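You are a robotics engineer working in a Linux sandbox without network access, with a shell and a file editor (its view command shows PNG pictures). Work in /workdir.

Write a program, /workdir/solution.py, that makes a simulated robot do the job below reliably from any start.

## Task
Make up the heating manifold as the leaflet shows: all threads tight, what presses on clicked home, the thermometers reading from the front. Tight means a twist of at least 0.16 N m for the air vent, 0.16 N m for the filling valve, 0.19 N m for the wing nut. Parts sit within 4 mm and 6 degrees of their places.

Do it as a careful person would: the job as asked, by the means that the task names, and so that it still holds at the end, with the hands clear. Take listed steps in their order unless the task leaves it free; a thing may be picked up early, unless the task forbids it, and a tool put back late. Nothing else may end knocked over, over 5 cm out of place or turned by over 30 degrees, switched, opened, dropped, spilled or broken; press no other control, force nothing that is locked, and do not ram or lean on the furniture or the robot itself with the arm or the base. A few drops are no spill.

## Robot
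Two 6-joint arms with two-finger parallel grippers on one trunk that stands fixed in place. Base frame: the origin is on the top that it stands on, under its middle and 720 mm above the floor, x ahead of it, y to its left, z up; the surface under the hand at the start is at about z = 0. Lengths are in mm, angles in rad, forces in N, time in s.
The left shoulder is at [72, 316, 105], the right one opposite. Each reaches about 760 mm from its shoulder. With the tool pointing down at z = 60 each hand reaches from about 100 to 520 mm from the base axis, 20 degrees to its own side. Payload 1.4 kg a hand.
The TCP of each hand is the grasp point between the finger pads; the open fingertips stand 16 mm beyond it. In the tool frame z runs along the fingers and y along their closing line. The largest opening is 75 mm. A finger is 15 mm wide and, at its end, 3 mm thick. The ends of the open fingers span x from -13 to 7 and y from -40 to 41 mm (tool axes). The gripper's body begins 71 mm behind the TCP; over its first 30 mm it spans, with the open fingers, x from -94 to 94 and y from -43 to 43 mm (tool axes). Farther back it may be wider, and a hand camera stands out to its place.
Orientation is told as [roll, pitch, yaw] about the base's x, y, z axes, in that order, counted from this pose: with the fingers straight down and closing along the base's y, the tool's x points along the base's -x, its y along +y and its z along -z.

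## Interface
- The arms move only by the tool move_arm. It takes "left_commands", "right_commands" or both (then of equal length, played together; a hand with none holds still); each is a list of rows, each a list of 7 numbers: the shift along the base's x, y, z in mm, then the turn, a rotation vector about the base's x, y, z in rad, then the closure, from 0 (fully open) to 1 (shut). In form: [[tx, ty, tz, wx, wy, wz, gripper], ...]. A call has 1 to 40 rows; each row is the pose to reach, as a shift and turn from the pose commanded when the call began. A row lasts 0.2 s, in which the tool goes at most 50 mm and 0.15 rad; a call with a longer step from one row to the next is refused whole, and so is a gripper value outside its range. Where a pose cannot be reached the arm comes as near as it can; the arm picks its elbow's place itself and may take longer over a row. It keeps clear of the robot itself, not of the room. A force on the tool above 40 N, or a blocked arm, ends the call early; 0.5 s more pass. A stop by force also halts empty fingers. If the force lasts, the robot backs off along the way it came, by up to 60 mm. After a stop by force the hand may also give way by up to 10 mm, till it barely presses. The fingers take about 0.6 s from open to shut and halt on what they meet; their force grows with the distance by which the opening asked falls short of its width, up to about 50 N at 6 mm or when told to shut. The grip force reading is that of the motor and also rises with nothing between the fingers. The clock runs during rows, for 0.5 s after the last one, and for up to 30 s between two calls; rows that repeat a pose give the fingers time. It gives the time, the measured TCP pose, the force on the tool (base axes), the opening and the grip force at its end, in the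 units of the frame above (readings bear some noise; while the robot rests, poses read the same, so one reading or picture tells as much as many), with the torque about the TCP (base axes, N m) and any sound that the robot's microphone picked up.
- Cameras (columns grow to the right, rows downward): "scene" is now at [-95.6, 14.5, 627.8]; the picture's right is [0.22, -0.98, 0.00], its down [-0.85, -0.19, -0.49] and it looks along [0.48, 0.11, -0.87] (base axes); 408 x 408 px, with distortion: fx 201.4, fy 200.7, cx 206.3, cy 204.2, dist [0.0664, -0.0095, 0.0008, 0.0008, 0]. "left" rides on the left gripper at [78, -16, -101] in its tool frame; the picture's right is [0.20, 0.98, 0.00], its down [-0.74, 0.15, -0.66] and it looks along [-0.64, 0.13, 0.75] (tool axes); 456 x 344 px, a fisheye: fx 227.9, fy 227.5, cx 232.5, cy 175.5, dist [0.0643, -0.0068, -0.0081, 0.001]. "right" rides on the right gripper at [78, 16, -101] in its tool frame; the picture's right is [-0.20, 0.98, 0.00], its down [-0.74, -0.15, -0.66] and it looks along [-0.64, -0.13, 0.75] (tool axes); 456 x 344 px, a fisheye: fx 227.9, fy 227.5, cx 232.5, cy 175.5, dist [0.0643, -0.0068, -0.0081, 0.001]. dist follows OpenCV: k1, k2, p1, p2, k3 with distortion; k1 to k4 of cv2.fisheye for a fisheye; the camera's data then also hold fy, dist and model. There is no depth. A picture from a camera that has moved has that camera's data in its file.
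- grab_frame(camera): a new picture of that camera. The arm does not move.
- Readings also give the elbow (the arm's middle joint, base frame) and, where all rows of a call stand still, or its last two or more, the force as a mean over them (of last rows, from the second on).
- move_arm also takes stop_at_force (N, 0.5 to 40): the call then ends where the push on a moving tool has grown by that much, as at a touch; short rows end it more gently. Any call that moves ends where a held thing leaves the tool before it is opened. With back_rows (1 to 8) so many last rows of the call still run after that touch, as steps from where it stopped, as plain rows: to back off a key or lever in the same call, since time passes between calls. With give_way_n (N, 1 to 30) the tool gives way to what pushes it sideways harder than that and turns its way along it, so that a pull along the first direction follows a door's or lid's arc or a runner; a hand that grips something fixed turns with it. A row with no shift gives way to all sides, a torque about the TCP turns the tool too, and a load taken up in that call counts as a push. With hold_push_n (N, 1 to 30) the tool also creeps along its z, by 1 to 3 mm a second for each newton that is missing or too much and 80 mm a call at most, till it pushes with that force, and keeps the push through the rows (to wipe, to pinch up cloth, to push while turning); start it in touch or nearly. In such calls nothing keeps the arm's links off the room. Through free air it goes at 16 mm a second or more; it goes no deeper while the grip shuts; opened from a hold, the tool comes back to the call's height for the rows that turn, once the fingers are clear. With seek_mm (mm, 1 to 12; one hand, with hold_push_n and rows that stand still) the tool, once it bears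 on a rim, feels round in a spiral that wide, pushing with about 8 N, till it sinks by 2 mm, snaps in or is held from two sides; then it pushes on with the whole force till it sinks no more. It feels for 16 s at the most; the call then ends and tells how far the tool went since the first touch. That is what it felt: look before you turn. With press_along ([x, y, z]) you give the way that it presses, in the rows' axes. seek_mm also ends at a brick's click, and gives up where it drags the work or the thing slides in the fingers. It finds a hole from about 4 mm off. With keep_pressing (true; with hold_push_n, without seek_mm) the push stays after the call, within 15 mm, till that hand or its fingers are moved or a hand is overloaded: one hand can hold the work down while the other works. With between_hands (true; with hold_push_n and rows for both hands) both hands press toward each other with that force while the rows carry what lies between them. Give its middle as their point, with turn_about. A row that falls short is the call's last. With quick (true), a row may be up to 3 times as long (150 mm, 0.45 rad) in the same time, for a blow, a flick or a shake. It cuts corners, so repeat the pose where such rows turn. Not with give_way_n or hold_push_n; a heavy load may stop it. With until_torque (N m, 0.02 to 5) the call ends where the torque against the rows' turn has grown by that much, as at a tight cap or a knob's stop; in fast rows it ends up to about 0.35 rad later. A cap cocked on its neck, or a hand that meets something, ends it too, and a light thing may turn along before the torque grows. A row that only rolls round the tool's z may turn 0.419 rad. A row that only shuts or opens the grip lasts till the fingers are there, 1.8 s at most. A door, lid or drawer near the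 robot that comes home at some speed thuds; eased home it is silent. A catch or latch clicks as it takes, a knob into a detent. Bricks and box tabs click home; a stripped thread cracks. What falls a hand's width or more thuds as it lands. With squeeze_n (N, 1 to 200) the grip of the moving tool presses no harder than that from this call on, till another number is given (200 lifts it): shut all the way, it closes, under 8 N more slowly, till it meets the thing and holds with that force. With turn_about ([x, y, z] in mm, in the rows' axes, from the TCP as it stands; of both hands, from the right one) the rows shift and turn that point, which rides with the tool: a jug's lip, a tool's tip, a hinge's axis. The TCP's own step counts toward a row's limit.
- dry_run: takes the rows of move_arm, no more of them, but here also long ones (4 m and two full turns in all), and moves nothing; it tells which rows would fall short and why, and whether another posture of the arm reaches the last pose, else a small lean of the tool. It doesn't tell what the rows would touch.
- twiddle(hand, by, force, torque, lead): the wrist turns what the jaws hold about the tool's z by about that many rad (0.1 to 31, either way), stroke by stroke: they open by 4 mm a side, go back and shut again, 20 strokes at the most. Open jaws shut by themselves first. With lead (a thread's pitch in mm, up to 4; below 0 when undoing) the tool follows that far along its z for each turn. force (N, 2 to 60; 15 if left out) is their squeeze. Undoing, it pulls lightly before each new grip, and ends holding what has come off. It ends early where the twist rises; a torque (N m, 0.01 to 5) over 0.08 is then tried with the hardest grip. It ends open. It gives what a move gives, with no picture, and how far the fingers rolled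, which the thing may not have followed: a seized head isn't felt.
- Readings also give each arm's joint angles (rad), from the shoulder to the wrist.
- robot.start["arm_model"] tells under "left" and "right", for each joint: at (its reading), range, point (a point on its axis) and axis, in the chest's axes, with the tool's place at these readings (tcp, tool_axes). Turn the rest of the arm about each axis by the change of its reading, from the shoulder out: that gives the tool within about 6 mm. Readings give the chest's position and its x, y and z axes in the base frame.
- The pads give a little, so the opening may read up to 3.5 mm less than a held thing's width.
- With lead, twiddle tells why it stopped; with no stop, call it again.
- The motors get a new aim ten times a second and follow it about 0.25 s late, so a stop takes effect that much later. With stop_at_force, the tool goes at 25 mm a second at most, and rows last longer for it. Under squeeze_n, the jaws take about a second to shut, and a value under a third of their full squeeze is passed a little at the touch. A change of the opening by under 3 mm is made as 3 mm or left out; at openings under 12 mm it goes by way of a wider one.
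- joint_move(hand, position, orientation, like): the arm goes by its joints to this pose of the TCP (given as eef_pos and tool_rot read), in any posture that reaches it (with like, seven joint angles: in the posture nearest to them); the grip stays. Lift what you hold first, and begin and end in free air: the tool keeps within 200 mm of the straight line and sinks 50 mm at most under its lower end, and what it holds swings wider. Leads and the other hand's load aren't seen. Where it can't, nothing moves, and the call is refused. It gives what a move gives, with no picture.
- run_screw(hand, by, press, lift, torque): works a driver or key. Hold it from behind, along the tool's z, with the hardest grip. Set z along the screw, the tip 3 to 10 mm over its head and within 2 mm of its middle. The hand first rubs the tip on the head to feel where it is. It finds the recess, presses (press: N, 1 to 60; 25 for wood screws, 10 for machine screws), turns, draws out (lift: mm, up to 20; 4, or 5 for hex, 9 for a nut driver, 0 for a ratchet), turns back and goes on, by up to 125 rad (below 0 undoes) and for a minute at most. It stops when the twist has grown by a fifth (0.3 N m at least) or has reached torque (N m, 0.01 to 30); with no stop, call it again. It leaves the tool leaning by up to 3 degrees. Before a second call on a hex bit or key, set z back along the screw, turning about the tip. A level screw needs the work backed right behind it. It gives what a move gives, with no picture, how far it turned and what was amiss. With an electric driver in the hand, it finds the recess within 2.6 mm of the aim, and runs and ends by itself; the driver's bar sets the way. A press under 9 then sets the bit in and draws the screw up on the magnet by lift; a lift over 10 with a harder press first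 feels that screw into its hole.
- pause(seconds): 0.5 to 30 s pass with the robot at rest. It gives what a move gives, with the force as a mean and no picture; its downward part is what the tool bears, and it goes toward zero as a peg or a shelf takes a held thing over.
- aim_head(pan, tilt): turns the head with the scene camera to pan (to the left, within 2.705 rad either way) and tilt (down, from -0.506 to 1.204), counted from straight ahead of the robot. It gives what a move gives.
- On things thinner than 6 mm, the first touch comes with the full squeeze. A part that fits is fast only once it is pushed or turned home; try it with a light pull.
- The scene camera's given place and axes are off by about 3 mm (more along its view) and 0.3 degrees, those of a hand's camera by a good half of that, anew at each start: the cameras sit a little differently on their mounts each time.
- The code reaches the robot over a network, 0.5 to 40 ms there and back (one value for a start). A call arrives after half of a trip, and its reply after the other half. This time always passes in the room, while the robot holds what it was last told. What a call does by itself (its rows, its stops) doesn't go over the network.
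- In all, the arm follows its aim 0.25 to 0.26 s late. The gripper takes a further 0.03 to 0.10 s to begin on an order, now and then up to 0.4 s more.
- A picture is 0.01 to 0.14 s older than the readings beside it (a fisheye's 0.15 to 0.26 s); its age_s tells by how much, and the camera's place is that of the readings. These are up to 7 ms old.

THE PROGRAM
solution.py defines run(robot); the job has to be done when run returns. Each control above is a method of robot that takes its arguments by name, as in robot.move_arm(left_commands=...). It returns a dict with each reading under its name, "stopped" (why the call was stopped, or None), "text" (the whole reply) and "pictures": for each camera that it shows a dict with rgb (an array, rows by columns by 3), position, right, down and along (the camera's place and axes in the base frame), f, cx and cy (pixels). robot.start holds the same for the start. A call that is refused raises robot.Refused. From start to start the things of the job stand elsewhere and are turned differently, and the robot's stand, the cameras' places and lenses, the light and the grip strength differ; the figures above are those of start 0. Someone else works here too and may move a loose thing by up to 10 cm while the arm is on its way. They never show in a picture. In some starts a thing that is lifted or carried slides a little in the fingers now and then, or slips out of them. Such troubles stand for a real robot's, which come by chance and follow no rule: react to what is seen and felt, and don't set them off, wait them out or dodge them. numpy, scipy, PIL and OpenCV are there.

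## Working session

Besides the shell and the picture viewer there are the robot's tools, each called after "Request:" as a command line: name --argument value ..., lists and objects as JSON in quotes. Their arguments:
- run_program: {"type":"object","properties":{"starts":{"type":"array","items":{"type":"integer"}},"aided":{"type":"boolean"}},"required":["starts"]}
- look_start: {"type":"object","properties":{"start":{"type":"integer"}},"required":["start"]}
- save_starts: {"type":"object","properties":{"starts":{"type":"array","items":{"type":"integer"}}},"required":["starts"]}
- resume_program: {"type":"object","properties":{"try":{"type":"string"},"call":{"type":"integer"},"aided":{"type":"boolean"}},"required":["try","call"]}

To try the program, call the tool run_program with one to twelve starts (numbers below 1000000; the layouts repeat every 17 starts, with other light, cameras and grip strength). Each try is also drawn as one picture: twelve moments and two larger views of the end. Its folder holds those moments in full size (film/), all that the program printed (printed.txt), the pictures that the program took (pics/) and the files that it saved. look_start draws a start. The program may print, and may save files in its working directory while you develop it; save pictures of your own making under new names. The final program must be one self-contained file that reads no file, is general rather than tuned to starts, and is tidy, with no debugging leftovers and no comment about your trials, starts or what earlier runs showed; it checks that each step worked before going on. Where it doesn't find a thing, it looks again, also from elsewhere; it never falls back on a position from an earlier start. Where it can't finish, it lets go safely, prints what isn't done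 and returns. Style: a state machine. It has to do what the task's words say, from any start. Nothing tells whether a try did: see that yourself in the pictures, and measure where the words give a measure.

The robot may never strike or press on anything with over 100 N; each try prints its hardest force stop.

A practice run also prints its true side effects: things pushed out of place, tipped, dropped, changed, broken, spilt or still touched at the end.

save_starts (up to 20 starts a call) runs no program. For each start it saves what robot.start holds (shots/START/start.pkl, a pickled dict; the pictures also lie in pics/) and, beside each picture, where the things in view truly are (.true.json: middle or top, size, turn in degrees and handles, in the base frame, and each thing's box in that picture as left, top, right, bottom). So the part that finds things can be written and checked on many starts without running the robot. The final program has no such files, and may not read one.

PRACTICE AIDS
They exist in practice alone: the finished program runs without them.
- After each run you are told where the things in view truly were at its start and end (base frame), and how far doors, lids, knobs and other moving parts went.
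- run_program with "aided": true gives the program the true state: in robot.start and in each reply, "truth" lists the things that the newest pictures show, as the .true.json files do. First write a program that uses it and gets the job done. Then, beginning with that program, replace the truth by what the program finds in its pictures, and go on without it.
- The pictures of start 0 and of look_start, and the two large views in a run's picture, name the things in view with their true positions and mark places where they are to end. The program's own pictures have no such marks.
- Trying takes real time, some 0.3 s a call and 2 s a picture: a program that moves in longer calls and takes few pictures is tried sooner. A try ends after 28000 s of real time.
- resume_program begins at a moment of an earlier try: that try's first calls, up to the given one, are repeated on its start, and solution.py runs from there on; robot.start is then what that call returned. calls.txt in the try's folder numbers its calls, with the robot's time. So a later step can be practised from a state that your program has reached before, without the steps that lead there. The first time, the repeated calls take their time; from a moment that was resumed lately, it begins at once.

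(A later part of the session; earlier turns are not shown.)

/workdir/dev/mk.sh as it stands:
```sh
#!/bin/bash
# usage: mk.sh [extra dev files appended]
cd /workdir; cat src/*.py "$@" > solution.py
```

```bash
cd /workdir && cat src/k_join.py
```

```text
# -------------------------------------------------------------------------------------- joining parts

STROKE = np.array([spin(EZ, -0.1 * k) for k in range(45)])
STRAINED, TIGHT = 0.36, 0.6
SPOTS = np.array(list(itertools.product(np.arange(-4, 4.1, 0.4), repeat=2)))


def upright(T):
    return shift(*T[:3, 3]) @ spin(EZ, heading(T[:3, 0]))


class Joining(Handling):
    """Fitting parts to the manifold."""

    def __init__(self, robot):
        super().__init__(robot)
        self.built = None, None

    def manifold(self):
        """The shape of the plate with all that sits on it."""
        plate, mounted = self.room.plate, self.room.mounted()
        key = [part.pose.tobytes() for part in mounted]
        if key != self.built[0]:
            self.built = key, Shape([solid for body in [plate] + mounted
                                     for solid in moved(body.shape.solids, inverse(plate.pose) @ body.pose)], 4)
        return self.built[1]

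    def shift_manifold(self, T):
        """Takes note that the plate lies at T."""
        step = shift(z=-T[2, 3]) @ upright(T) @ inverse(self.room.plate.pose)
        log('   SHIFT', difference(step @ self.room.plate.pose, self.room.plate.pose))
        for body in [self.room.plate] + self.room.mounted():
            body.pose = step @ body.pose

    def find_manifold(self):
        """Looks with the head's camera whether the plate has been moved."""
        for arm in self.arms:
            self.park(arm)
        covered = any(part.kind.name == 'blue bar' for part in self.room.mounted())
        key = (-BAR_X, 140, BAR_Z + BLOCK_TOP) if covered else (-BAR_X, 60, PLATE_TOP)
        found = self.find_fixture(self.head_sweep(0.0, []), self.manifold(), key, BLUE, [15, 15, 2, 0.005, 0.005, 0.1],
                                  (5, 3, 2, 1.5), 0.55)
        if found is not None and length(difference(found.pose, self.room.plate.pose) / np.repeat([8, 0.04], 3)) > 1:
            self.shift_manifold(found.pose)

    def sight_place(self, picture, place):
        """Where the picture shows this place, in the frame of the arm's readings; None if it can't be made out."""
        room, arm = self.room, picture.arm
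        hand = picture.hand + ([] if arm.load is None else [(arm.load.shape, inverse(arm.mount) @ arm.held)])
        others = hand + in_camera(picture, [body for body in room.bodies(room.plate) if body.place is None])
        T = inverse(picture.pose) @ room.plate.pose
        starts = [T] + [T @ shift(*step) for step in np.vstack([np.eye(3), -np.eye(3)]) * 7]
        prior = information([5] * 3 + [0.015] * 3, lever=-T[:3, 3])
        fit = fit_widely(picture, self.manifold(), starts, prior, others, WIDE_SPANS, T, 0.7)
        off = difference(picture.pose @ fit.pose, room.plate.pose)
        log('   manifold sup', fit.support, 'n', fit.count, 'off', off)
        if fit.support < 0.45 or fit.count < 60:
            return None
        if fit.support > 0.6 and fit.count > 150 and (length(off[:2]) > 6 or abs(off[5]) > 0.025):
            self.shift_manifold(picture.pose @ fit.pose)
        if place.base is None:
            return picture.pose @ fit.pose @ place.local
        bar = place.base.part
        T = fit.pose @ inverse(room.plate.pose) @ bar.pose
        around = hand + [(body.shape, T @ inverse(bar.pose) @ body.pose) for body in room.bodies(bar)]
        prior = information([1.5, 1.5, 0.4, 0.002, 0.01, 0.006], T[:3, :3])
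        fit = fit_edges(picture, bar.shape, T, prior, around, spans=(4, 2.5, 2))
        log('   base sup', fit.support, 'n', fit.count, 'off', difference(inverse(T) @ fit.pose, np.eye(4)))
        return picture.pose @ (fit.pose if fit.support > 0.5 else T) @ place.local

    def sight_seat(self, arm, place, doubting=False):
        """Takes a picture and measures the load and its seat in it."""
        picture = arm.look()
        self.measure_hold(arm, picture, doubting)
        seen = self.sight_place(picture, place)
        if seen is None and place.seen is None:
            raise Unseen('the manifold cannot be made out')
        place.seen = place.seen if seen is None else seen @ place.turn
        place.sight = unit((place.seen - picture.pose)[:3, 3] * (1, 1, 0))
        log('   SEEN', difference(arm.tool() @ arm.held, place.seen), 'h', self.above(arm, place), 'view', heading(place.sight))

    @staticmethod
    def offset(arm, place):
        return (arm.tool() @ arm.held - place.seen)[:3, 3]

    def above(self, arm, place):
        """How far the load is above its seat, if it is right over it; what is seen too far off is also seen too low."""
        return self.offset(arm, place) @ (EZ + 0.75 * place.sight)

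    def lodged(self, arm, place):
        """Whether the load was last seen to have entered its seat, rather than resting on the rim."""
        kind, offset = place.kind, self.offset(arm, place)
        return (length(offset[:2]) < (5.5 if kind.weight > 1 else 9) and self.above(arm, place) < kind.lodged
                and offset[2] < kind.lodged + 2.7)

    def put_on(self, arm, place):
        """Brings the load over its seat and lowers it on; where it lands on the rim, it is rubbed in or aimed anew.

        Spots are counted along and across the line of sight. hope tells for each how likely the way in is there, and
        drift how far from its aim the load lands. The rim's height tells how far the camera misjudges its distance.
        """
        kind, place.seen, place.turned = place.kind, None, 0.0
        place.turn = kind.turns[self.carry(arm, place.pose(self.room.plate) @ kind.turns, True, kind.entry + 22)]
        slack = np.array([0.5, 0.5, 2, 0.025, 0.025, 0.5 if len(kind.turns) > 2 else 0.012 if kind.dial else 0.008])
        hope, drift = (1 + (SPOTS ** 2).sum(1) / 6) ** -3, np.array([-kind.beyond, 0.0])

        def axes():
            return np.array([place.sight, np.cross(EZ, place.sight)])

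        def over_rim():
            aside = (SPOTS[np.argmax(hope)] - drift) @ axes()
            return shift(*aside[:2], kind.entry - 1) @ place.seen @ inverse(arm.held)

        def enters():
            foot = arm.held[:3, 3]
            if kind.entry < 10.5 or arm.lower(place.seen[2, 3] + kind.entry - 9, foot) < 4:
                arm.lower(place.seen[2, 3] - 2, foot)
            log('  lowered', difference(arm.tool() @ arm.held, place.seen), 'F', arm.push)
            self.sight_seat(arm, place)
            return self.lodged(arm, place) or kind.joint == 'press' and arm.snapped()

        self.sight_seat(arm, place)
        arm.approach(over_rim(), arm.held[:3, 3], slack, 9)
        for attempt in range(16 if kind.joint == 'screw' else 6):
            for look in range(3):
                self.sight_seat(arm, place, attempt % 3 == 2 and look == 0)
                start = arm.correction(over_rim(), arm.held[:3, 3], slack)[1]
                miss = arm.steer(over_rim(), arm.held[:3, 3], slack)
                log('  steered', miss, 'from', start, 'spot', SPOTS[np.argmax(hope)], 'drift', drift)
                if length(miss[:2]) < 1.2 and length(start[:2]) < 4:
                    break
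            arm.heard = ''
            if enters():
                return
            offset = self.offset(arm, place)
            rim = offset[2] - kind.entry
            landing = axes() @ offset + (0.75 * rim * (abs(rim) < 4 and len(kind.rests) > 1), 0)
            drift = np.clip(drift + np.clip(landing - SPOTS[np.argmax(hope)], -2.5, 2.5) * max(0.35, 0.7 - 0.15 * attempt), -4, 4)
            hope = hope * (1 - 0.6 * np.exp(-((SPOTS - landing) ** 2).sum(1) / 1.1))
            if length(landing) < 5 and kind.joint != 'screw':
                turn = 0.015 * (len(kind.turns) < 3 and not kind.dial)
                arm.scrub(arm.held[:3, 3], 2.0 + 0.3 * attempt, turn, heading(-landing @ axes()))
                if enters():
                    return
            arm.rise(max(kind.entry + 9 - self.offset(arm, place)[2], 6))
            arm.anchor()
        raise Trouble(f'the {kind.name} does not go onto its place')

    def straighten(self, arm, place):
        """Lifts a bar or a clamp a little and lays it down again, if it lies so far along that it may ride on a lip."""
        ends, outward = np.outer((-0.5, 0.5), place.kind.size * EX), np.sign(place.local[1, 3])
        for _ in range(3):
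            aside = (apply(arm.tool() @ arm.held, ends) - apply(place.seen, ends)) @ self.room.plate.pose[:3, 1]
            log('   aside', aside)
            if (aside * outward if outward else np.abs(aside)).max() < 2:
                break
            arm.rise(8)
            self.sight_seat(arm, place)
            arm.steer(place.seen @ inverse(arm.held), arm.held[:3, 3], np.array([2, 0.5, 2, 0.025, 0.04, 0.008]))
            arm.lower(place.seen[2, 3] - 2, arm.held[:3, 3])
            self.sight_seat(arm, place)

    def press_home(self, arm, place):
        """Presses the load till it snaps. If it does not, it is to be put on anew, and then pressed a little harder."""
        if not arm.snapped():
            arm.bear_down(arm.held[:3, 3], min(27 + place.tries, 35))
            self.sight_seat(arm, place)
        if not arm.snapped():
            place.part.place = place.part = None
            place.tries += 1
            raise Trouble(f'the {place.kind.name} does not snap home')

    def strokes(self, arm, T, grips):
        """For a part at T and each grasp: the postures of a clockwise stroke, and how many of them can be reached."""
        q = arm.joints((T @ STROKE)[None] @ grips[:, None])
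        smooth = np.abs(np.diff(q, axis=1, prepend=q[:, :1])).max(2) < 0.4
        return q, np.cumprod((leeway(q) > 0.06) & (q[..., 2] > 0.5) & smooth, 1).sum(1)

    def clear_part(self, arm, part, q, opening):
        """How many of these postures, from the first on, leave the hand clear of all but the part."""
        return int(np.cumprod(self.room.clearance(arm, q, opening, part) > 1.5).sum())

    def stroke(self, arm, T, push, pace):
        """Turns the load, which stands at T, clockwise as far as the wrist goes, pace at a time, or till it is tight.

        Gives the angle, and whether it has come tight.
        """
        grip = inverse(T) @ arm.tool()
        (q,), (count,) = self.strokes(arm, T, grip[None])
        limit, point = 0.1 * (self.clear_part(arm, arm.load, q[:count], arm.width) - 1), apply(inverse(grip), 10 * EZ)
        angle, strained = 0.0, 0
        rec = []  # dev
        while angle < limit and strained < 4 and not (strained > 1 and arm.twist > TIGHT):
            end = min(limit, angle + (0.04 if strained else pace))
            tools = np.array([T @ spin(EZ, -a) @ grip for a in np.linspace(angle, end, math.ceil((end - angle) / 0.11) + 1)])
            q = arm.joints(tools)
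            ways = np.tanh(np.diff(q, axis=0) / (0.04 * (end - angle) / (len(q) - 1)))
            arm.send([arm.aim_for(p, way) + arm.lead(p, -push * EZ, point) for p, way in zip(q[1:], ways)], rest=1)
            angle, lag = end, difference(arm.tool(), tools[-1])[5]
            strained = strained + 1 if arm.twist > STRAINED or lag > 0.06 else 0
            rec.append('%d/%d' % (lag * 1000, arm.twist * 100))  # dev
        log('   stroke', angle, 'of', limit, 'lag/M', ' '.join(rec), 'w', arm.width, arm.heard)
        tight = strained > 3 or strained > 1 and arm.twist > TIGHT
        arm.send([arm.aim_for(arm.q, 0)], rest=2)
        return angle, tight

    def turning_grasps(self, arm, part, T):
        """The grasps in which the arm can turn a part that stands at T, each with a merit, the best first."""
        kind, found = part.kind, []
        usable = np.nonzero(~kind.loose & (kind.grasps[:, 2, 2] < -0.85))[0]
        q, count = self.strokes(arm, T, kind.grasps[usable])
        flaw = (30 * (1 + kind.grasps[usable, 2, 2]) + 14 * (kind.widths[usable] < kind.widths[0])
                + 8 * np.ptp(q[:, :25, :3], axis=1).sum(1))
        for k in np.argsort(flaw - np.minimum(count, 38) + 100 * (count < 5))[:16]:
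            clear = self.clear_part(arm, part, q[k, :count[k]], kind.widths[usable[k]])
            if clear > 4:
                found.append((min(clear, 38) - flaw[k], usable[k]))
        return sorted(found, reverse=True)

    def turning_move(self, part):
        """The best way for either arm to take hold of a part that stands on its thread, or None."""
        kind, moves = part.kind, []
        for arm in self.arms:
            for merit, number in self.turning_grasps(arm, part, part.pose):
                tool, width = part.pose @ kind.grasps[number], kind.widths[number]
                cost, _, opening = self.planner.best_tool(arm, [tool], [0], part, width, [22, 14], True)
                if cost < np.inf:
                    cost += failure_cost(part, arm, tool[None])[0] - merit / 4
                    moves.append(Move(arm, part, number, opening, None, cost))
        return min(moves, key=lambda move: move.cost, default=None)

    def way_back(self, arm, T, opening):
        """A good grasp of the load, which stands at T, and the path on which the open hand turns back to it.

        Gives None if there is none, or if the other arm would do far better.
        """
        part, old = arm.load, inverse(T) @ arm.tool()
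        part.pose, grasps = T, self.turning_grasps(arm, part, T)
        move = self.turning_move(part) if grasps and grasps[0][0] < 14 and part.place.threaded else None
        if move is not None and move.arm is not arm and -4 * move.cost > grasps[0][0] + 12:
            return None
        for (merit, number), full in itertools.product(grasps, (0, 2 * pi)):
            grip = part.kind.grasps[number]
            back = (heading(grip[:3, 1]) - heading(old[:3, 1])) % (2 * pi) - full
            rest = difference(spin(EZ, -back) @ grip, old)
            path = arm.near_joints(np.array([shift(z=min(8, 60 * t)) @ T @ spin(EZ, t * back) @ nudged(old, t * rest)
                                             for t in np.linspace(0, 1, 14)[1:]]))
            steady = leeway(path).min() > 0 and np.abs(np.diff(np.r_[[arm.q], path], axis=0)).max() < 0.6
            if (merit > grasps[0][0] - 10 and steady and abs(path[-1] - arm.joints(T @ grip)).max() < 0.15
                    and self.clear_part(arm, part, np.r_[path, [arm.joints(T @ grip)]], opening) > len(path)):
                return number, path
        return None

    def wind_back(self, arm, T):
        """Lets go of the load, which stands at T, turns the hand back and takes hold again; says whether it could."""
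        part, kind = arm.load, arm.load.kind
        opening = min(kind.size[:2].max() + 24, OPEN)
        way = self.way_back(arm, T, opening)
        if way is None:
            log('   NO WAY BACK', kind.name)
            return False
        number, path = way
        arm.load, tool = None, T @ kind.grasps[number]
        arm.grip(opening)
        arm.follow(path)
        arm.anchor()
        arm.steer(tool, PAD, GRASP_SLACK, 4)
        arm.lower(apply(tool, PAD)[2], PAD)
        arm.grip(0)
        log('   regrip tilt %.2f' % math.acos(-tool[2, 2]), difference(arm.tool(), tool), 'w', arm.width)
        if abs(arm.width - kind.widths[number] + 1) > 5:
            raise Trouble(f'the fingers did not close on the {kind.name} as they should')
        arm.load, arm.held = part, inverse(arm.tool()) @ T
        return True

    def screw_home(self, arm, place):
        """Turns the load, stroke by stroke, till it is tight or has to be taken anew; says whether it is tight."""
        def standing():
            T = upright(arm.tool() @ arm.held)
            return shift(*(place.seen - T)[:2, 3]) @ T

        first, tight = place.turned, False
        for _ in range(30):
            pace = 0.7 if self.above(arm, place) > 4 and place.threaded else 0.3 if place.kind.round else 0.2
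            was_tight, (angle, tight) = tight, self.stroke(arm, standing(), 6 if place.turned < 6 else 2, pace)
            self.sight_seat(arm, place)
            if not (place.threaded or self.lodged(arm, place)):
                place.part.place = place.part = None
                raise Trouble(f'the {place.kind.name} sits on the rim')
            place.turned += angle
            log('   turned', place.turned, 'above', self.above(arm, place), 'tight', tight)
            if tight and self.above(arm, place) < 3 + 2 * (was_tight and place.turned > 12):
                return True
            if place.turned > 70 or not self.wind_back(arm, standing()):
                break
        place.tries -= 0.9 * (first + 0.8 < place.turned < 50)
        return False

    def measure_seated(self, part, picture):
        """How a part that was left on the manifold lies, relative to its place; None if it isn't made out there."""
        room, place = self.room, part.place
        seen = self.sight_place(picture, place)
        seen = inverse(picture.pose) @ (place.seen if seen is None else seen @ place.turn)
        to_camera = seen @ inverse(place.pose(room.plate) @ place.turn)
        others = picture.hand + [(body.shape, to_camera @ body.pose) for body in room.bodies(part)]
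        starts = [to_camera @ shift(z=z) @ part.pose for z in (0, 4, place.kind.entry)]
        fit = max((fit_widely(picture, part.shape, [T @ turn for T in starts], information([3, 3, 3, 0.05, 0.05, 0.05]), others,
                              (8, 5, 3, 2, 2), favour=1.6) for turn in part.kind.mix_ups), key=lambda fit: fit.count)
        T = inverse(picture.pose @ seen) @ dial_upright(part, picture, picture.pose @ fit.pose)
        log('   seated', part.kind.name, 'sup', fit.support, 'n', fit.count, 'off', difference(place.turn @ T, place.turn))
        expected = length((fit.pose - starts[0])[:3, 3]) < 7
        return T if fit.support > (0.4 if expected else 0.6) and fit.count > 10 else None
```

```bash
cd /workdir && cat > dev/sheet.py <<'E'
import sys,glob,os,cv2,numpy as np
run=sys.argv[1];a,b=int(sys.argv[2]),int(sys.argv[3]);cam=os.environ.get('CAM','')
fs=sorted(glob.glob(f'/workdir/runs/{run}/pics/*{cam}.png'),key=lambda f:int(os.path.basename(f).split('_')[0]))
fs=[f for f in fs if a<=int(os.path.basename(f).split('_')[0])<=b][::int(os.environ.get('K',1))]
S=float(os.environ.get('S',0.8));C=int(os.environ.get('C',5));ims=[]
for f in fs:
    im=cv2.resize(cv2.imread(f),(int(456*S),int(344*S)),interpolation=cv2.INTER_AREA if S<1 else cv2.INTER_CUBIC)
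    cv2.putText(im,os.path.basename(f)[:-4],(3,14),0,0.5,(0,0,255),1);ims.append(im)
while len(ims)%C: ims.append(ims[0]*0)
cv2.imwrite('/workdir/v/'+os.environ.get('O','a')+'.png',np.vstack([np.hstack(ims[i:i+C]) for i in range(0,len(ims),C)]));print(len(fs))
E
mkdir -p v; ls runs/024_start104/pics | grep png | sort -n | tr '\n' ' ' | sed 's/.png//g; s/_right/r/g; s/_left/l/g; s/_scene/s/g' | cut -c500-; python3 dev/sheet.py 024_start104 700 850
```

```text
 488l 491l 499l 514l 520l 523l 532r 534r 540r 544r 546r 558r 561r 588l 590l 595l 600l 607l 612l 614l 620l 626l 628l 634l 642l 645l 651r 653r 660r 664r 666r 672r 687r 690r 699r 701r 710r 712r 721r 725r 729r 731r 736r 740r 742r 749r 758r 761r 767l 771l 775l 781r 788l 792l 796l 800l 804l 808l 812l 816l 821l 829r 833r 837r 841r 845r 849r 853r 857r 861r 865r 869r 874r 878r 882r 886r 890r 894r 898r 902r 906r 910r 914r 918r 923r 
32
```

View /workdir/v/a.png

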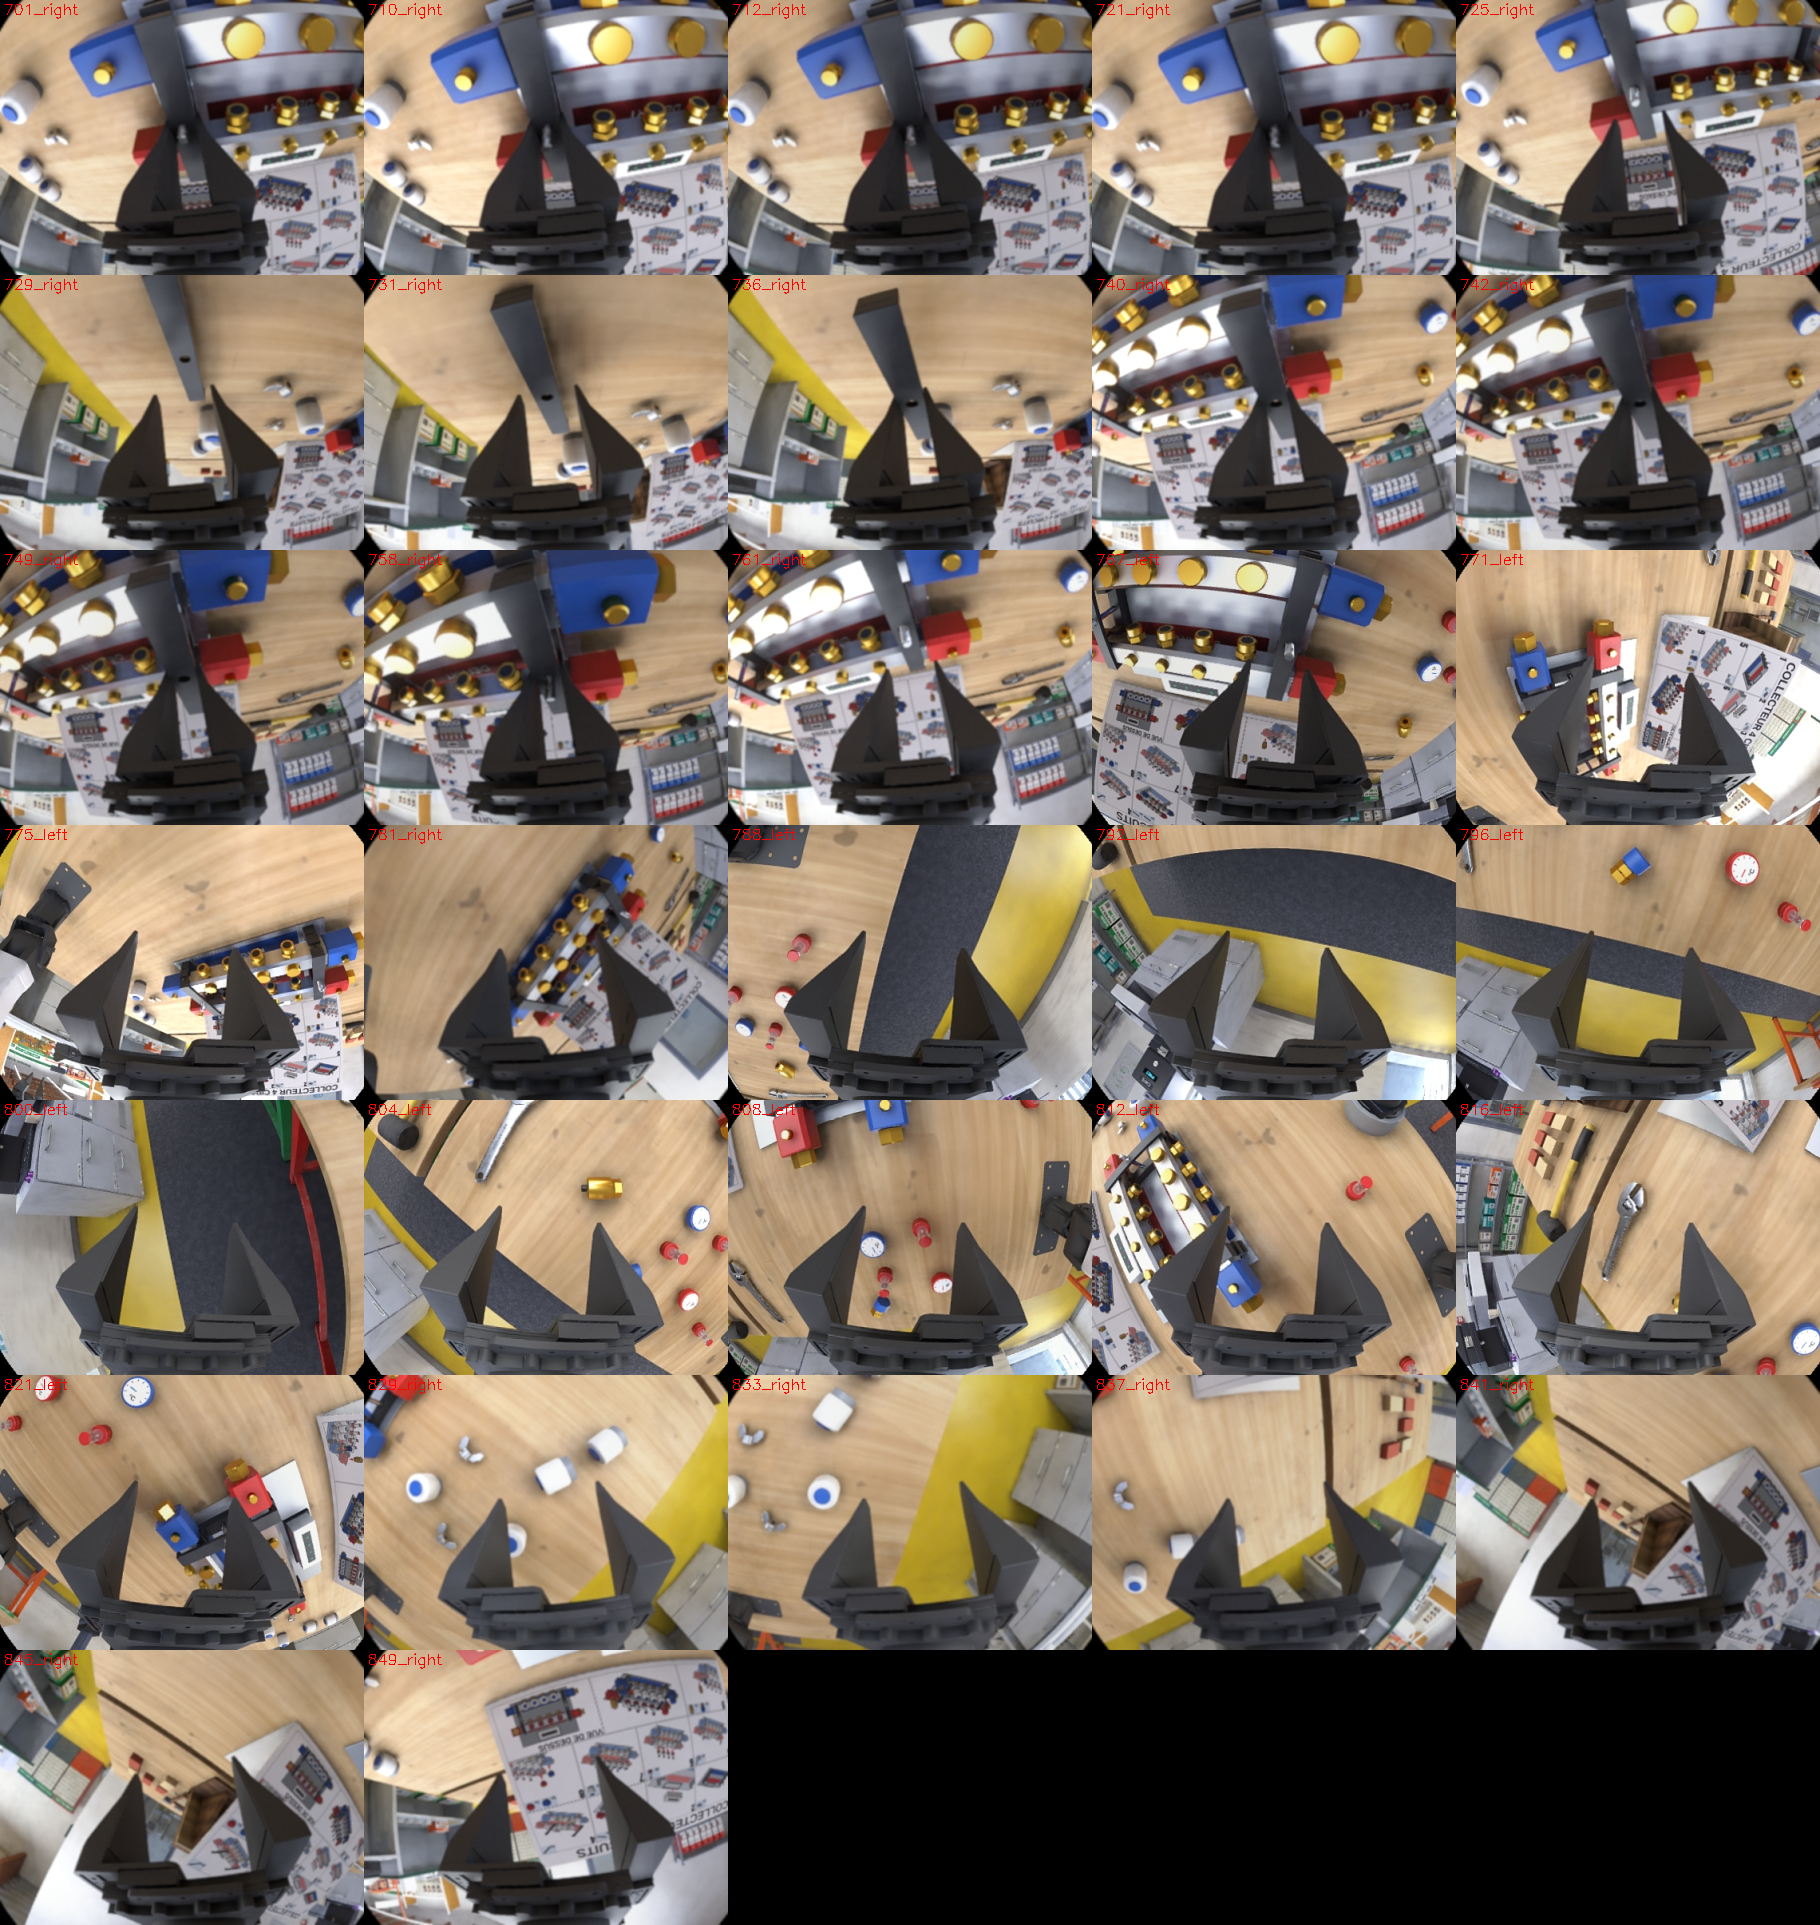

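```bash
cd /workdir && dev/mk.sh dev/logger.py >/dev/null; cat dev/pv.py; grep -h "seated clamp" runs/02[0-3]_start*/log.txt | awk '{print $6}' | sort -n | awk '{a[NR]=$1} END{print NR,a[1],a[2],a[3],a[int(NR*.1)],a[int(NR*.25)],a[int(NR*.5)]}'; grep -h "seated clamp" runs/02[0-3]_start*/log.txt | sed 's/.*off \[//; s/[]|]/ /g' | awk '{d=sqrt($1*$1+$2*$2+$3*$3); a=sqrt($4*$4+$5*$5+$6*$6); if(d>3||a>0.05) print}'; grep -n "^def mount_cost" -B2 -A22 src/h_plan.py;  grep -n "def view_cost" -A14 src/h_plan.py
```

```text
"""helpers to read a run's logged pictures"""
from tk import *
ASKED=[];FORMS={f.name:f for k in KINDS.values() for f in k.forms}
def records(f):
    f=open(f,'rb');out=[]
    while True:
        try: out.append(pickle.load(f))
        except Exception: return out
def rundir(r,st): return f'/workdir/v/f{st}' if r=='f' else f'/workdir/runs/{int(r):03d}_start{st}'
def pics(r,st): return records(rundir(r,st)+'/pics.pkl')
def calls(r,st): return records(rundir(r,st)+'/calls.pkl')
def picture(rec):
    d=dict(rec['data']);d['rgb']=cv2.imdecode(d['rgb'],1)[...,::-1];p=Picture(d);p.pose=rec['pose'];p.hand=[(hand_shape(round(rec['width'])),inverse(rec['mount']))];return p
PLATE=Shape(plate_solids(),4)
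def bodies_of(state,parts=True):
    B=[Body(PLATE,state['plate']),Body(LEAFLET,state['leaflet'])]
    for n,T,m,place,held in state['parts'] if parts else []:
        if not held: b=Body(FORMS[n].shape,T,FORMS[n],m);b.place=place;B.append(b)
    return B
def shown(rec,state=None,s=1,crop=None):
    p=picture(rec);items=in_camera(p,bodies_of(state or rec['state']))
    if rec['load']: items=[(FORMS[rec['load']].shape,inverse(rec['mount'])@rec['held'])]+items
    return overlay(p,items,s,crop,others=p.hand,allv=True)
def job_at(rec,state=None,st=0):
    """a Job in the state logged with this picture, and the picture"""
    L=state or rec['state'];s0=pickle.load(open(f'/workdir/shots/{st%17}/start.pkl','rb'));b=Job(type('R',(),dict(start=s0,Refused=KeyError)));room=b.room
    room.plate=Body(b.plate,L['plate']);room.leaflet=Body(LEAFLET,L['leaflet']);room.parts=[]
    for a,e in zip(b.arms,L['arms']): a.error,a.mount,a.sense,a.q=e;a.would_pass=lambda p:True;a.would_reach=lambda q,o:ASKED.append(q) is None
    arm=next(a for a in b.arms if a.hand==rec['hand']);arm.width=rec['width']
    for n,T,m,pl,h in L['parts']:
        p=Body(FORMS[n].shape,T,FORMS[n],m);room.parts.append(p);b.calibrated=b.surveyed=True
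        if pl: p.place=next(x for x in b.places if x.label==pl);p.place.part=p;p.place.done=pl!=L['place']
        if h: arm.load,arm.held=p,rec['held']
    b.place=next((x for x in b.places if x.label==L['place']),None)
    pic=picture(rec);pic.arm=arm;pic.q=rec['q'];pic.opening=rec['width'];return b,arm,pic
def from_checkpoint(r,st,n):
    import io,zlib
    class U(pickle.Unpickler):
        def find_class(s,m,n): return globals()[n] if n in globals() and m!='builtins' and not m.startswith('numpy') else super().find_class(m,n)
        def persistent_load(s,i):
            t,v=i
            return globals()[v] if t=='g' else FORMS[v] if t=='k' else FORMS[v].shape if t=='s' else None
    b,n=U(io.BytesIO(zlib.decompress(open(rundir(r,st)+'/ck_%04d.bin'%n,'rb').read()))).load();b.planner=Planner(b.room)
    b.surveyed=True
    for p in b.room.parts: p.upset=getattr(p,'upset',False)
    for a in b.arms: a.would_pass=lambda p:True;a.would_reach=lambda q,o:ASKED.append(q) is None
    return b
72 0.382 0.396 0.405 0.452 0.56 0.686
-1.4 -1.8 2.0 0.004 0.024 -0.003 
-0.5 0.7 2.9 -0.009 -0.020 0.011 
-0.7 2.8 1.6 -0.001 0.030 -0.010 
-1.0 -2.4 2.1 0.006 0.027 -0.003 
-0.4 -0.1 4.9 -0.012 0.081 -0.019 
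0.4 -2.8 3.2 0.006 -0.028 -0.017 
-2.3 2.4 24.0 -0.016 0.038 0.006 
-0.4 2.1 21.7 -0.017 0.045 -0.016 
0.5 2.3 18.2 0.007 -0.010 0.002 
0.1 1.6 21.2 -0.001 -0.014 0.000 
0.3 1.1 5.7 -0.016 0.042 -0.021 
-0.5 2.8 23.2 -0.012 -0.006 0.006 
1.0 1.9 19.8 -0.005 -0.030 0.005 
0.4 2.0 22.5 -0.006 0.005 -0.003 
-0.0 -0.1 4.3 0.002 -0.010 0.003 
68-
69-
70:def mount_cost(arm, kind, T):
71-    """Adds to posture_cost: laying needs a view from above, all else the wrist above the work, wound back to turn."""
72-    cost = posture_cost(arm, T) + 1.5 * ramp(-arm.joints(T)[..., 2], -0.95, -0.5) ** 2
73-    if kind.joint == 'lay':
74-        cost = cost + 2 * view_cost(T)
75-    else:
76-        wrist = TOOL * T[..., :2, 2] + (kind.joint == 'press') * TOOL_OFFSET * T[..., :2, 0]
77-        cost = cost + (np.linalg.norm(wrist, axis=-1) / 55) ** 4
78-    if kind.joint == 'screw':
79-        cost = cost + 0.4 * (SIDE[arm.hand] * arm.joints(T)[..., 5] - LOWEST[5])
80-    return cost
81-
82-
83-class Planner:
84-    """Chooses grasps, places to set a part down on the way, and paths."""
85-
86-    def __init__(self, room):
87-        self.room, self.barred = room, []
88-        self.random = np.random.default_rng(1)
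89-        self.views = self.random.uniform([-1.5, -0.6, 0.6, 0.0, 0.8, -1.9], [1.7, 1.1, 2.3, 1.45, 2.34, 1.9], (24000, 6))
90-
91-    def route(self, arm, goal, opening, beyond=()):
92-        """A clear path to the posture goal, or None. The robot's guard has to pass it, and the postures beyond it."""
59:def view_cost(T):
60-    """How poorly the camera tells where a part lies between the fingers, when it looks along the bench."""
61-    return 2 * ramp(-T[..., 2, :3] @ unit(CAMERA * (1, 0, 1)), -0.55, -0.2) ** 2
62-
63-
64-def failure_cost(part, arm, tools):
65-    """How often the arm has failed to get hold of the part with its tool turned much like each of these."""
66-    return sum((3.0 * (np.linalg.norm(tools[:, :3, :3] - tool[:3, :3], axis=(1, 2)) < 0.5)
67-                for hand, tool in part.failures if hand == arm.hand), np.zeros(len(tools)))
68-
69-
70-def mount_cost(arm, kind, T):
71-    """Adds to posture_cost: laying needs a view from above, all else the wrist above the work, wound back to turn."""
72-    cost = posture_cost(arm, T) + 1.5 * ramp(-arm.joints(T)[..., 2], -0.95, -0.5) ** 2
73-    if kind.joint == 'lay':
```

```bash
cd /workdir && ls runs/024_start92/pics | grep png | sort -n | head -150 | tr '\n' ' ' | sed 's/.png//g; s/_right/r/g; s/_left/l/g; s/_scene/s/g'; echo; ls runs/024_start113/pics | grep png | sort -n | head -130 | tr '\n' ' ' | sed 's/.png//g; s/_right/r/g; s/_left/l/g; s/_scene/s/g'; cat src/i_bench.py
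```

```text
000l 000r 000s 009s 013s 016s 019s 022s 023r 027r 032r 037r 043r 048r 052r 057r 062r 067r 072r 077r 082r 086r 091r 096r 101r 102l 109l 113l 118l 122l 127l 131l 137l 142l 146l 151l 156l 160l 165l 169l 174l 181r 183r 190r 194r 200r 219r 221r 227r 232r 238r 246l 248l 253l 257l 265l 269l 271l 279l 283l 289l 296r 298r 304r 308r 311r 316r 332r 339r 342r 356l 358l 363l 368l 376l 389l 391l 395l 400l 402l 410l 413l 419r 422r 427r 431r 433r 445r 448r 452r 454r 459r 463r 465r 470r 473r 477r 481r 483r 488r 492r 494r 501r 518r 522r 532r 550r 553r 557r 563r 566r 570r 577r 580r 587r 602r 605r 610r 625r 631r 633r 642r 657r 660r 669r 685r 688r 693r 699r 702r 708r 714r 717r 726r 741r 744r 749r 755r 761r 767r 771r 773r 778r 782r 784r 791r 808r 811r 819r 835r 
000l 000r 000s 009s 013s 016s 019s 022s 023r 028r 033r 037r 043r 048r 052r 057r 062r 067r 072r 076r 081r 088r 093r 098r 103r 104l 111l 116l 120l 125l 129l 133l 138l 143l 147l 152l 157l 161l 165l 170l 175l 179l 184l 188l 192l 196l 201l 205l 210l 214l 219l 226r 231r 235r 239r 243r 248r 253r 257r 262r 268l 272l 276l 281l 285l 289l 293l 298l 303l 310r 314r 318r 322r 327r 331r 335r 340r 346r 351r 353r 358r 363r 368r 372r 374r 379r 385r 391r 397l 399l 406l 410l 417l 431l 433l 440l 444l 450l 459l 461l 467l 471l 483l 504r 506r 511r 515r 528r 534l 536l 541l 546l 552l 558r 562r 568r 570r 576r 584r 586r 591r 600r 602r 607r 611r 617r 621r 623r 636r 638r 

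# ------------------------------------------------------------------------------------ looking about

BARS, CONVINCING = ('red bar', 'blue bar'), 0.45


class Bench:
    """Getting to know the bench: where the plate, the leaflet and the parts are, and how the arms' readings err."""

    def __init__(self, robot):
        self.robot = robot
        self.arms = [Arm(robot, hand) for hand in SIDE]
        self.room = Room(self.arms)
        self.planner, self.calibration = Planner(self.room), Calibration(self.arms)
        self.plate = Shape(plate_solids(), 4)
        self.sample, self.calibrated, self.surveyed = {}, False, False
        self.trail, self.sought = -500 * EX, (None, PARKED)

    def travel(self, arm, goal, opening=None, beyond=()):
        """Takes the arm to a posture by a clear path."""
        for other in self.arms:
            if other is not arm and np.abs(other.q - PARKED).max() > 0.2:
                self.park(other)
        self.come_free(arm)
        width = max(arm.opening if opening is None else opening, arm.width * bool(arm.load))
        path = self.planner.route(arm, goal, width, beyond)
        if path is None:
            raise NoWay(f'the {arm.hand} arm has no clear way')
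        arm.follow(path, opening, halt=2)
        arm.anchor()

    def come_free(self, arm):
        """Lifts the hand out from between things."""
        if arm.adrift:
            arm.anchor()
        for _ in range(2):
            if self.room.clearance(arm, arm.q[None], arm.width, load=load_points(arm))[0] < 2 and arm.tool()[2, 3] < 200:
                arm.rise(22)

    def hover(self, arm, T, height, opening=None):
        """Takes the tool to this height over T; a place that can't be come at is barred from further plans."""
        _, q = self.sought = arm, arm.joints(T)
        try:
            self.travel(arm, arm.raised(q, [height])[0], opening, [q])
        except Trouble:
            self.planner.barred.append(self.sought)
            raise

    def park(self, arm):
        self.come_free(arm)
        path = self.planner.route(arm, PARKED, arm.width)
        arm.follow(path or self.way_up(arm) + [PARKED], rest=0, halt=2)

    @staticmethod
    def way_up(arm):
        """A way straight up and back from wherever the arm is, to above everything."""
        path = list(column(arm, arm.tool(), [40, 90]))
        return path + [np.r_[path[-1][0], PARKED[1:5], path[-1][5]]]

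    def clear_the_view(self):
        for arm in self.arms:
            arm.anchor()
            arm.follow(self.way_up(arm) + [PARKED], OPEN, rest=0)

    def head_sweep(self, pan, bodies):
        self.robot.aim_head(pan=pan, tilt=1.0)
        self.robot.pause(seconds=0.5)
        return Sweep(Picture(self.robot.grab_frame(camera='scene')['pictures']['scene']), bodies)

    def find_fixture(self, sweep, shape, key, colour, spread, spans, support=0.7):
        camera, yaws = inverse(sweep.picture.pose), np.arange(-0.4, 0.41, 0.05)
        guesses = sweep.guesses(shape.skin(600), np.eye(4), key, colour, yaws, self.room.on_bench, 8, 4, 30)
        fits = [fit_edges(sweep.picture, shape, camera @ T, information(spread, camera[:3, :3]), spans=spans) for T in guesses]
        fit = max(fits, key=lambda fit: fit.support * fit.count, default=None)
        if fit is None or fit.support < support:
            return None
        T = sweep.picture.pose @ fit.pose
        return Body(shape, shift(*T[:2, 3]) @ spin(EZ, heading(T[:3, 0])))

    def find_fixtures(self):
        """Finds the plate, the leaflet and the bars with the head's camera."""
        room = self.room
        for pan in (0.0, 0.5, -0.5, 0.25, -0.25):
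            sweep = self.head_sweep(pan, room.bodies())
            room.plate = room.plate or self.find_fixture(sweep, self.plate, (-BAR_X, 60, PLATE_TOP), BLUE,
                                                         [15, 15, 2, 0.005, 0.005, 0.1], (5, 3, 2, 1.5))
            room.leaflet = room.leaflet or self.find_fixture(sweep, LEAFLET, (10, 0, 17), WHITE,
                                                             [25, 25, 2, 0.005, 0.02, 0.1], (10, 7, 5, 3, 2))
            if room.plate and room.leaflet:
                sweep.hide(in_camera(sweep.picture, room.bodies()))
                for kind in self.missing(BARS, 0.2):
                    room.add(sweep.parts(kind, room.on_bench, room.bodies(), 2)[:1])
                if not self.missing(BARS, 0.2):
                    return
        if not (room.plate and room.leaflet):
            raise Trouble('the plate or the leaflet is not to be seen')

    def missing(self, names=KINDS, merit=0.35):
        return [KINDS[name] for name in names
                if sum(part.kind.proper.name == name and part.merit > merit for part in self.room.parts) < KINDS[name].count]

    def tour(self, arm, postures):
        """Pictures from these postures, taken in a short round; those that can't be reached are left out."""
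        postures = list(postures)
        while postures:
            k = int(np.argmin([(np.abs(q - arm.q) * (2.5, 2, 2, 1, 1, 1)).max() for q in postures]))
            try:
                self.travel(arm, postures.pop(k), OPEN)
            except Trouble:
                continue
            yield arm.look()

    def free_views(self, arm, postures):
        return self.room.clearance(arm, postures, OPEN) > 18

    def calibrate(self, arm):
        """Looks at the plate from several sides and fits the error of the arm's readings to what is seen."""
        room, pictures, found = self.room, [], 0
        self.sample[arm] = arm.look()
        points = apply(room.plate.pose, [(x, y, PLATE_TOP) for x in (-70, 0, 70) for y in (-110, 0, 110)])
        postures, sight = self.planner.viewpoints(arm, self.sample[arm], points)
        postures = postures[np.argsort(-sight.sum(1))[:160]]
        weights = np.array([2, 2, 2, 1, 1, 0.7])
        for picture in self.tour(arm, spread_out(postures[self.free_views(arm, postures)] * weights, 7) / weights):
            pictures.append(picture)
            found += self.sight_plate(picture, wide=found < 3)
        if found < 3:
            raise Trouble(f'the {arm.hand} camera does not make out the plate')
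        arm.find_mount(pictures)
        self.recalibrate()
        return pictures

    def sight_plate(self, picture, wide):
        """Adds a sighting of the plate to the calibration; wide allows for a camera pose that is still rough."""
        room = self.room
        picture.update()
        T = inverse(picture.pose) @ room.plate.pose
        starts = [spin(axis, 0.06) @ T for axis in (EX, -EX, EY, -EY)] * wide + [T]
        others = picture.hand + in_camera(picture, room.bodies(room.plate)) * (not wide)
        fits = [fit_edges(picture, self.plate, S, information([20] * 3 + [0.1] * 3), others, anchor=T,
                          spans=(20, 14, 10, 6, 4, 2.5, 2)) for S in starts]
        fit = max(fits, key=lambda fit: fit.count)
        if fit.support < 0.7 or fit.count < 120:
            return False
        self.calibration.sightings.append((picture, fit))
        self.recalibrate()
        return True

    def recalibrate(self):
        """Refits the arms' errors to all that they have seen before the work began, and moves the parts to suit."""
        if not self.calibrated:
            self.calibration.landmarks = [(apply(part.rest, part.kind.middle)[2], part.views)
                                          for part in self.room.parts if len(part.views) > 1]
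            self.calibration.solve(self.room.plate.pose)
        for part in self.room.parts:
            if part.picture is not None and part.picture.arm is not None:
                part.picture.update()
                part.pose = part.picture.pose @ part.fit.pose
                part.pose = part.settled(part.picture.pose[:3, 3], self.room.floor(part.middle))

    def cells(self, on_plate=False):
        """A grid of points over the part of the bench on which loose parts may lie, or over the plate."""
        p = np.array([(x, y, 15.0) for x in range(90, 760, 40) for y in range(-700, 701, 40)])
        near = self.room.plate.shape.distance(apply(inverse(self.room.plate.pose), p)) < 12
        return p[self.room.on_bench(p) & (near == on_plate)]

    def scan(self, arm, points, most=9):
        """Pictures of those of the points that are on the arm's side, from as few postures as will do."""
        points = points[points[:, 1] * SIDE[arm.hand] < 30]
        if not len(points):
            return
        postures, sight = self.planner.viewpoints(arm, self.sample[arm], points)
        sight *= self.planner.random.uniform(0.8, 1, (len(sight), 1))
        chosen, seen = [], np.zeros(len(points))
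        while len(chosen) < most:
            gain = np.maximum(sight - seen, 0).sum(1)
            k = int(np.argmax(gain))
            if gain[k] < max(0.3, 0.012 * len(points)):
                break
            if self.free_views(arm, postures[k:k + 1])[0]:
                chosen.append(postures[k])
                seen = np.maximum(seen, np.minimum(1.4 * sight[k], 1))
            sight[k] = 0
        yield from self.tour(arm, chosen)

    def take_in(self, picture, kinds, on_plate=False):
        """Adds the parts of these kinds that the picture shows to what is known.

        Once the arms are calibrated, only what no convincing part accounts for is searched. A part that is lost after
        the survey may have fallen over, and what is seen near its trail gets the benefit of the doubt.
        """
        picture.update()
        room, eye = self.room, picture.pose[:3, 3]
        fixed = [body for body in room.bodies() if not any(body.kind in kind.forms for kind in kinds) or body.place is not None
                 or self.calibrated and body.merit > CONVINCING]
        sweep = Sweep(picture, [body for body in fixed if not (on_plate and body is room.plate)])
        for kind in kinds:
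            found = [part for form in (kind.forms if self.surveyed else [kind])
                     for part in sweep.parts(form, lambda p: room.on_bench(p) & (np.linalg.norm(p - eye, axis=1) < 450), fixed,
                                             kind.count + 1 + 4 * self.calibrated, PLATE_TOP * on_plate)]
            for part in found:
                if self.surveyed and len(kind.forms) > 1:
                    part.upset = True
                    part.merit *= (1 if part.kind is kind else 0.85) / (1 + (room.afloat(part) / 9) ** 2)
                part.merit += 0.2 * ramp(-length((part.middle - self.trail)[:2]), -150, -60) * (part.merit < CONVINCING)
            room.add(found)
            sure = [part for part in found if part.merit > CONVINCING and part in room.parts]
            fixed = fixed + sure
            sweep.hide(in_camera(picture, sure))
        self.recalibrate()

    def take_stock(self):
        """Finds everything on the bench, and looks again for what is missing."""
        kinds, pictures = list(KINDS.values()), []
        self.clear_the_view()
        self.find_fixtures()
        for arm in self.arms:
            for picture in itertools.chain(self.calibrate(arm), self.scan(arm, self.cells())):
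                self.take_in(picture, kinds)
                pictures.append(picture)
        self.calibrated = True
        for picture in pictures:
            self.take_in(picture, self.missing(merit=0.62))
        for arm in 2 * self.arms[::-1]:
            self.room.keep_best()
            log('missing', [kind.name for kind in self.missing()])
            self.seek(arm, self.cells(), self.missing(), lambda: not self.missing())
        self.room.keep_best()
        self.surveyed = True

    def seek(self, arm, points, kinds, enough, on_plate=False):
        """Looks over these points for parts of these kinds, till enough are found."""
        for picture in () if enough() else self.scan(arm, points):
            self.take_in(picture, kinds, on_plate)
            if enough():
                return

    def look_for(self, kind, near):
        """Seeks a loose part: first round the point near, then all over the bench, and last on the plate."""
        def found():
            return any(part.merit > 0.33 for part in self.room.loose(kind))

        cells = self.cells()
        arms = sorted(self.arms, key=lambda arm: length(arm_base(arm.hand) - near))
        for points, on_plate in ((cells[np.linalg.norm(cells - near, axis=1) < 170], False), (cells, False),
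                                 (self.cells(True), True)):
            for arm in arms:
                self.seek(arm, points, [kind], found, on_plate)
        self.room.keep_best()
```

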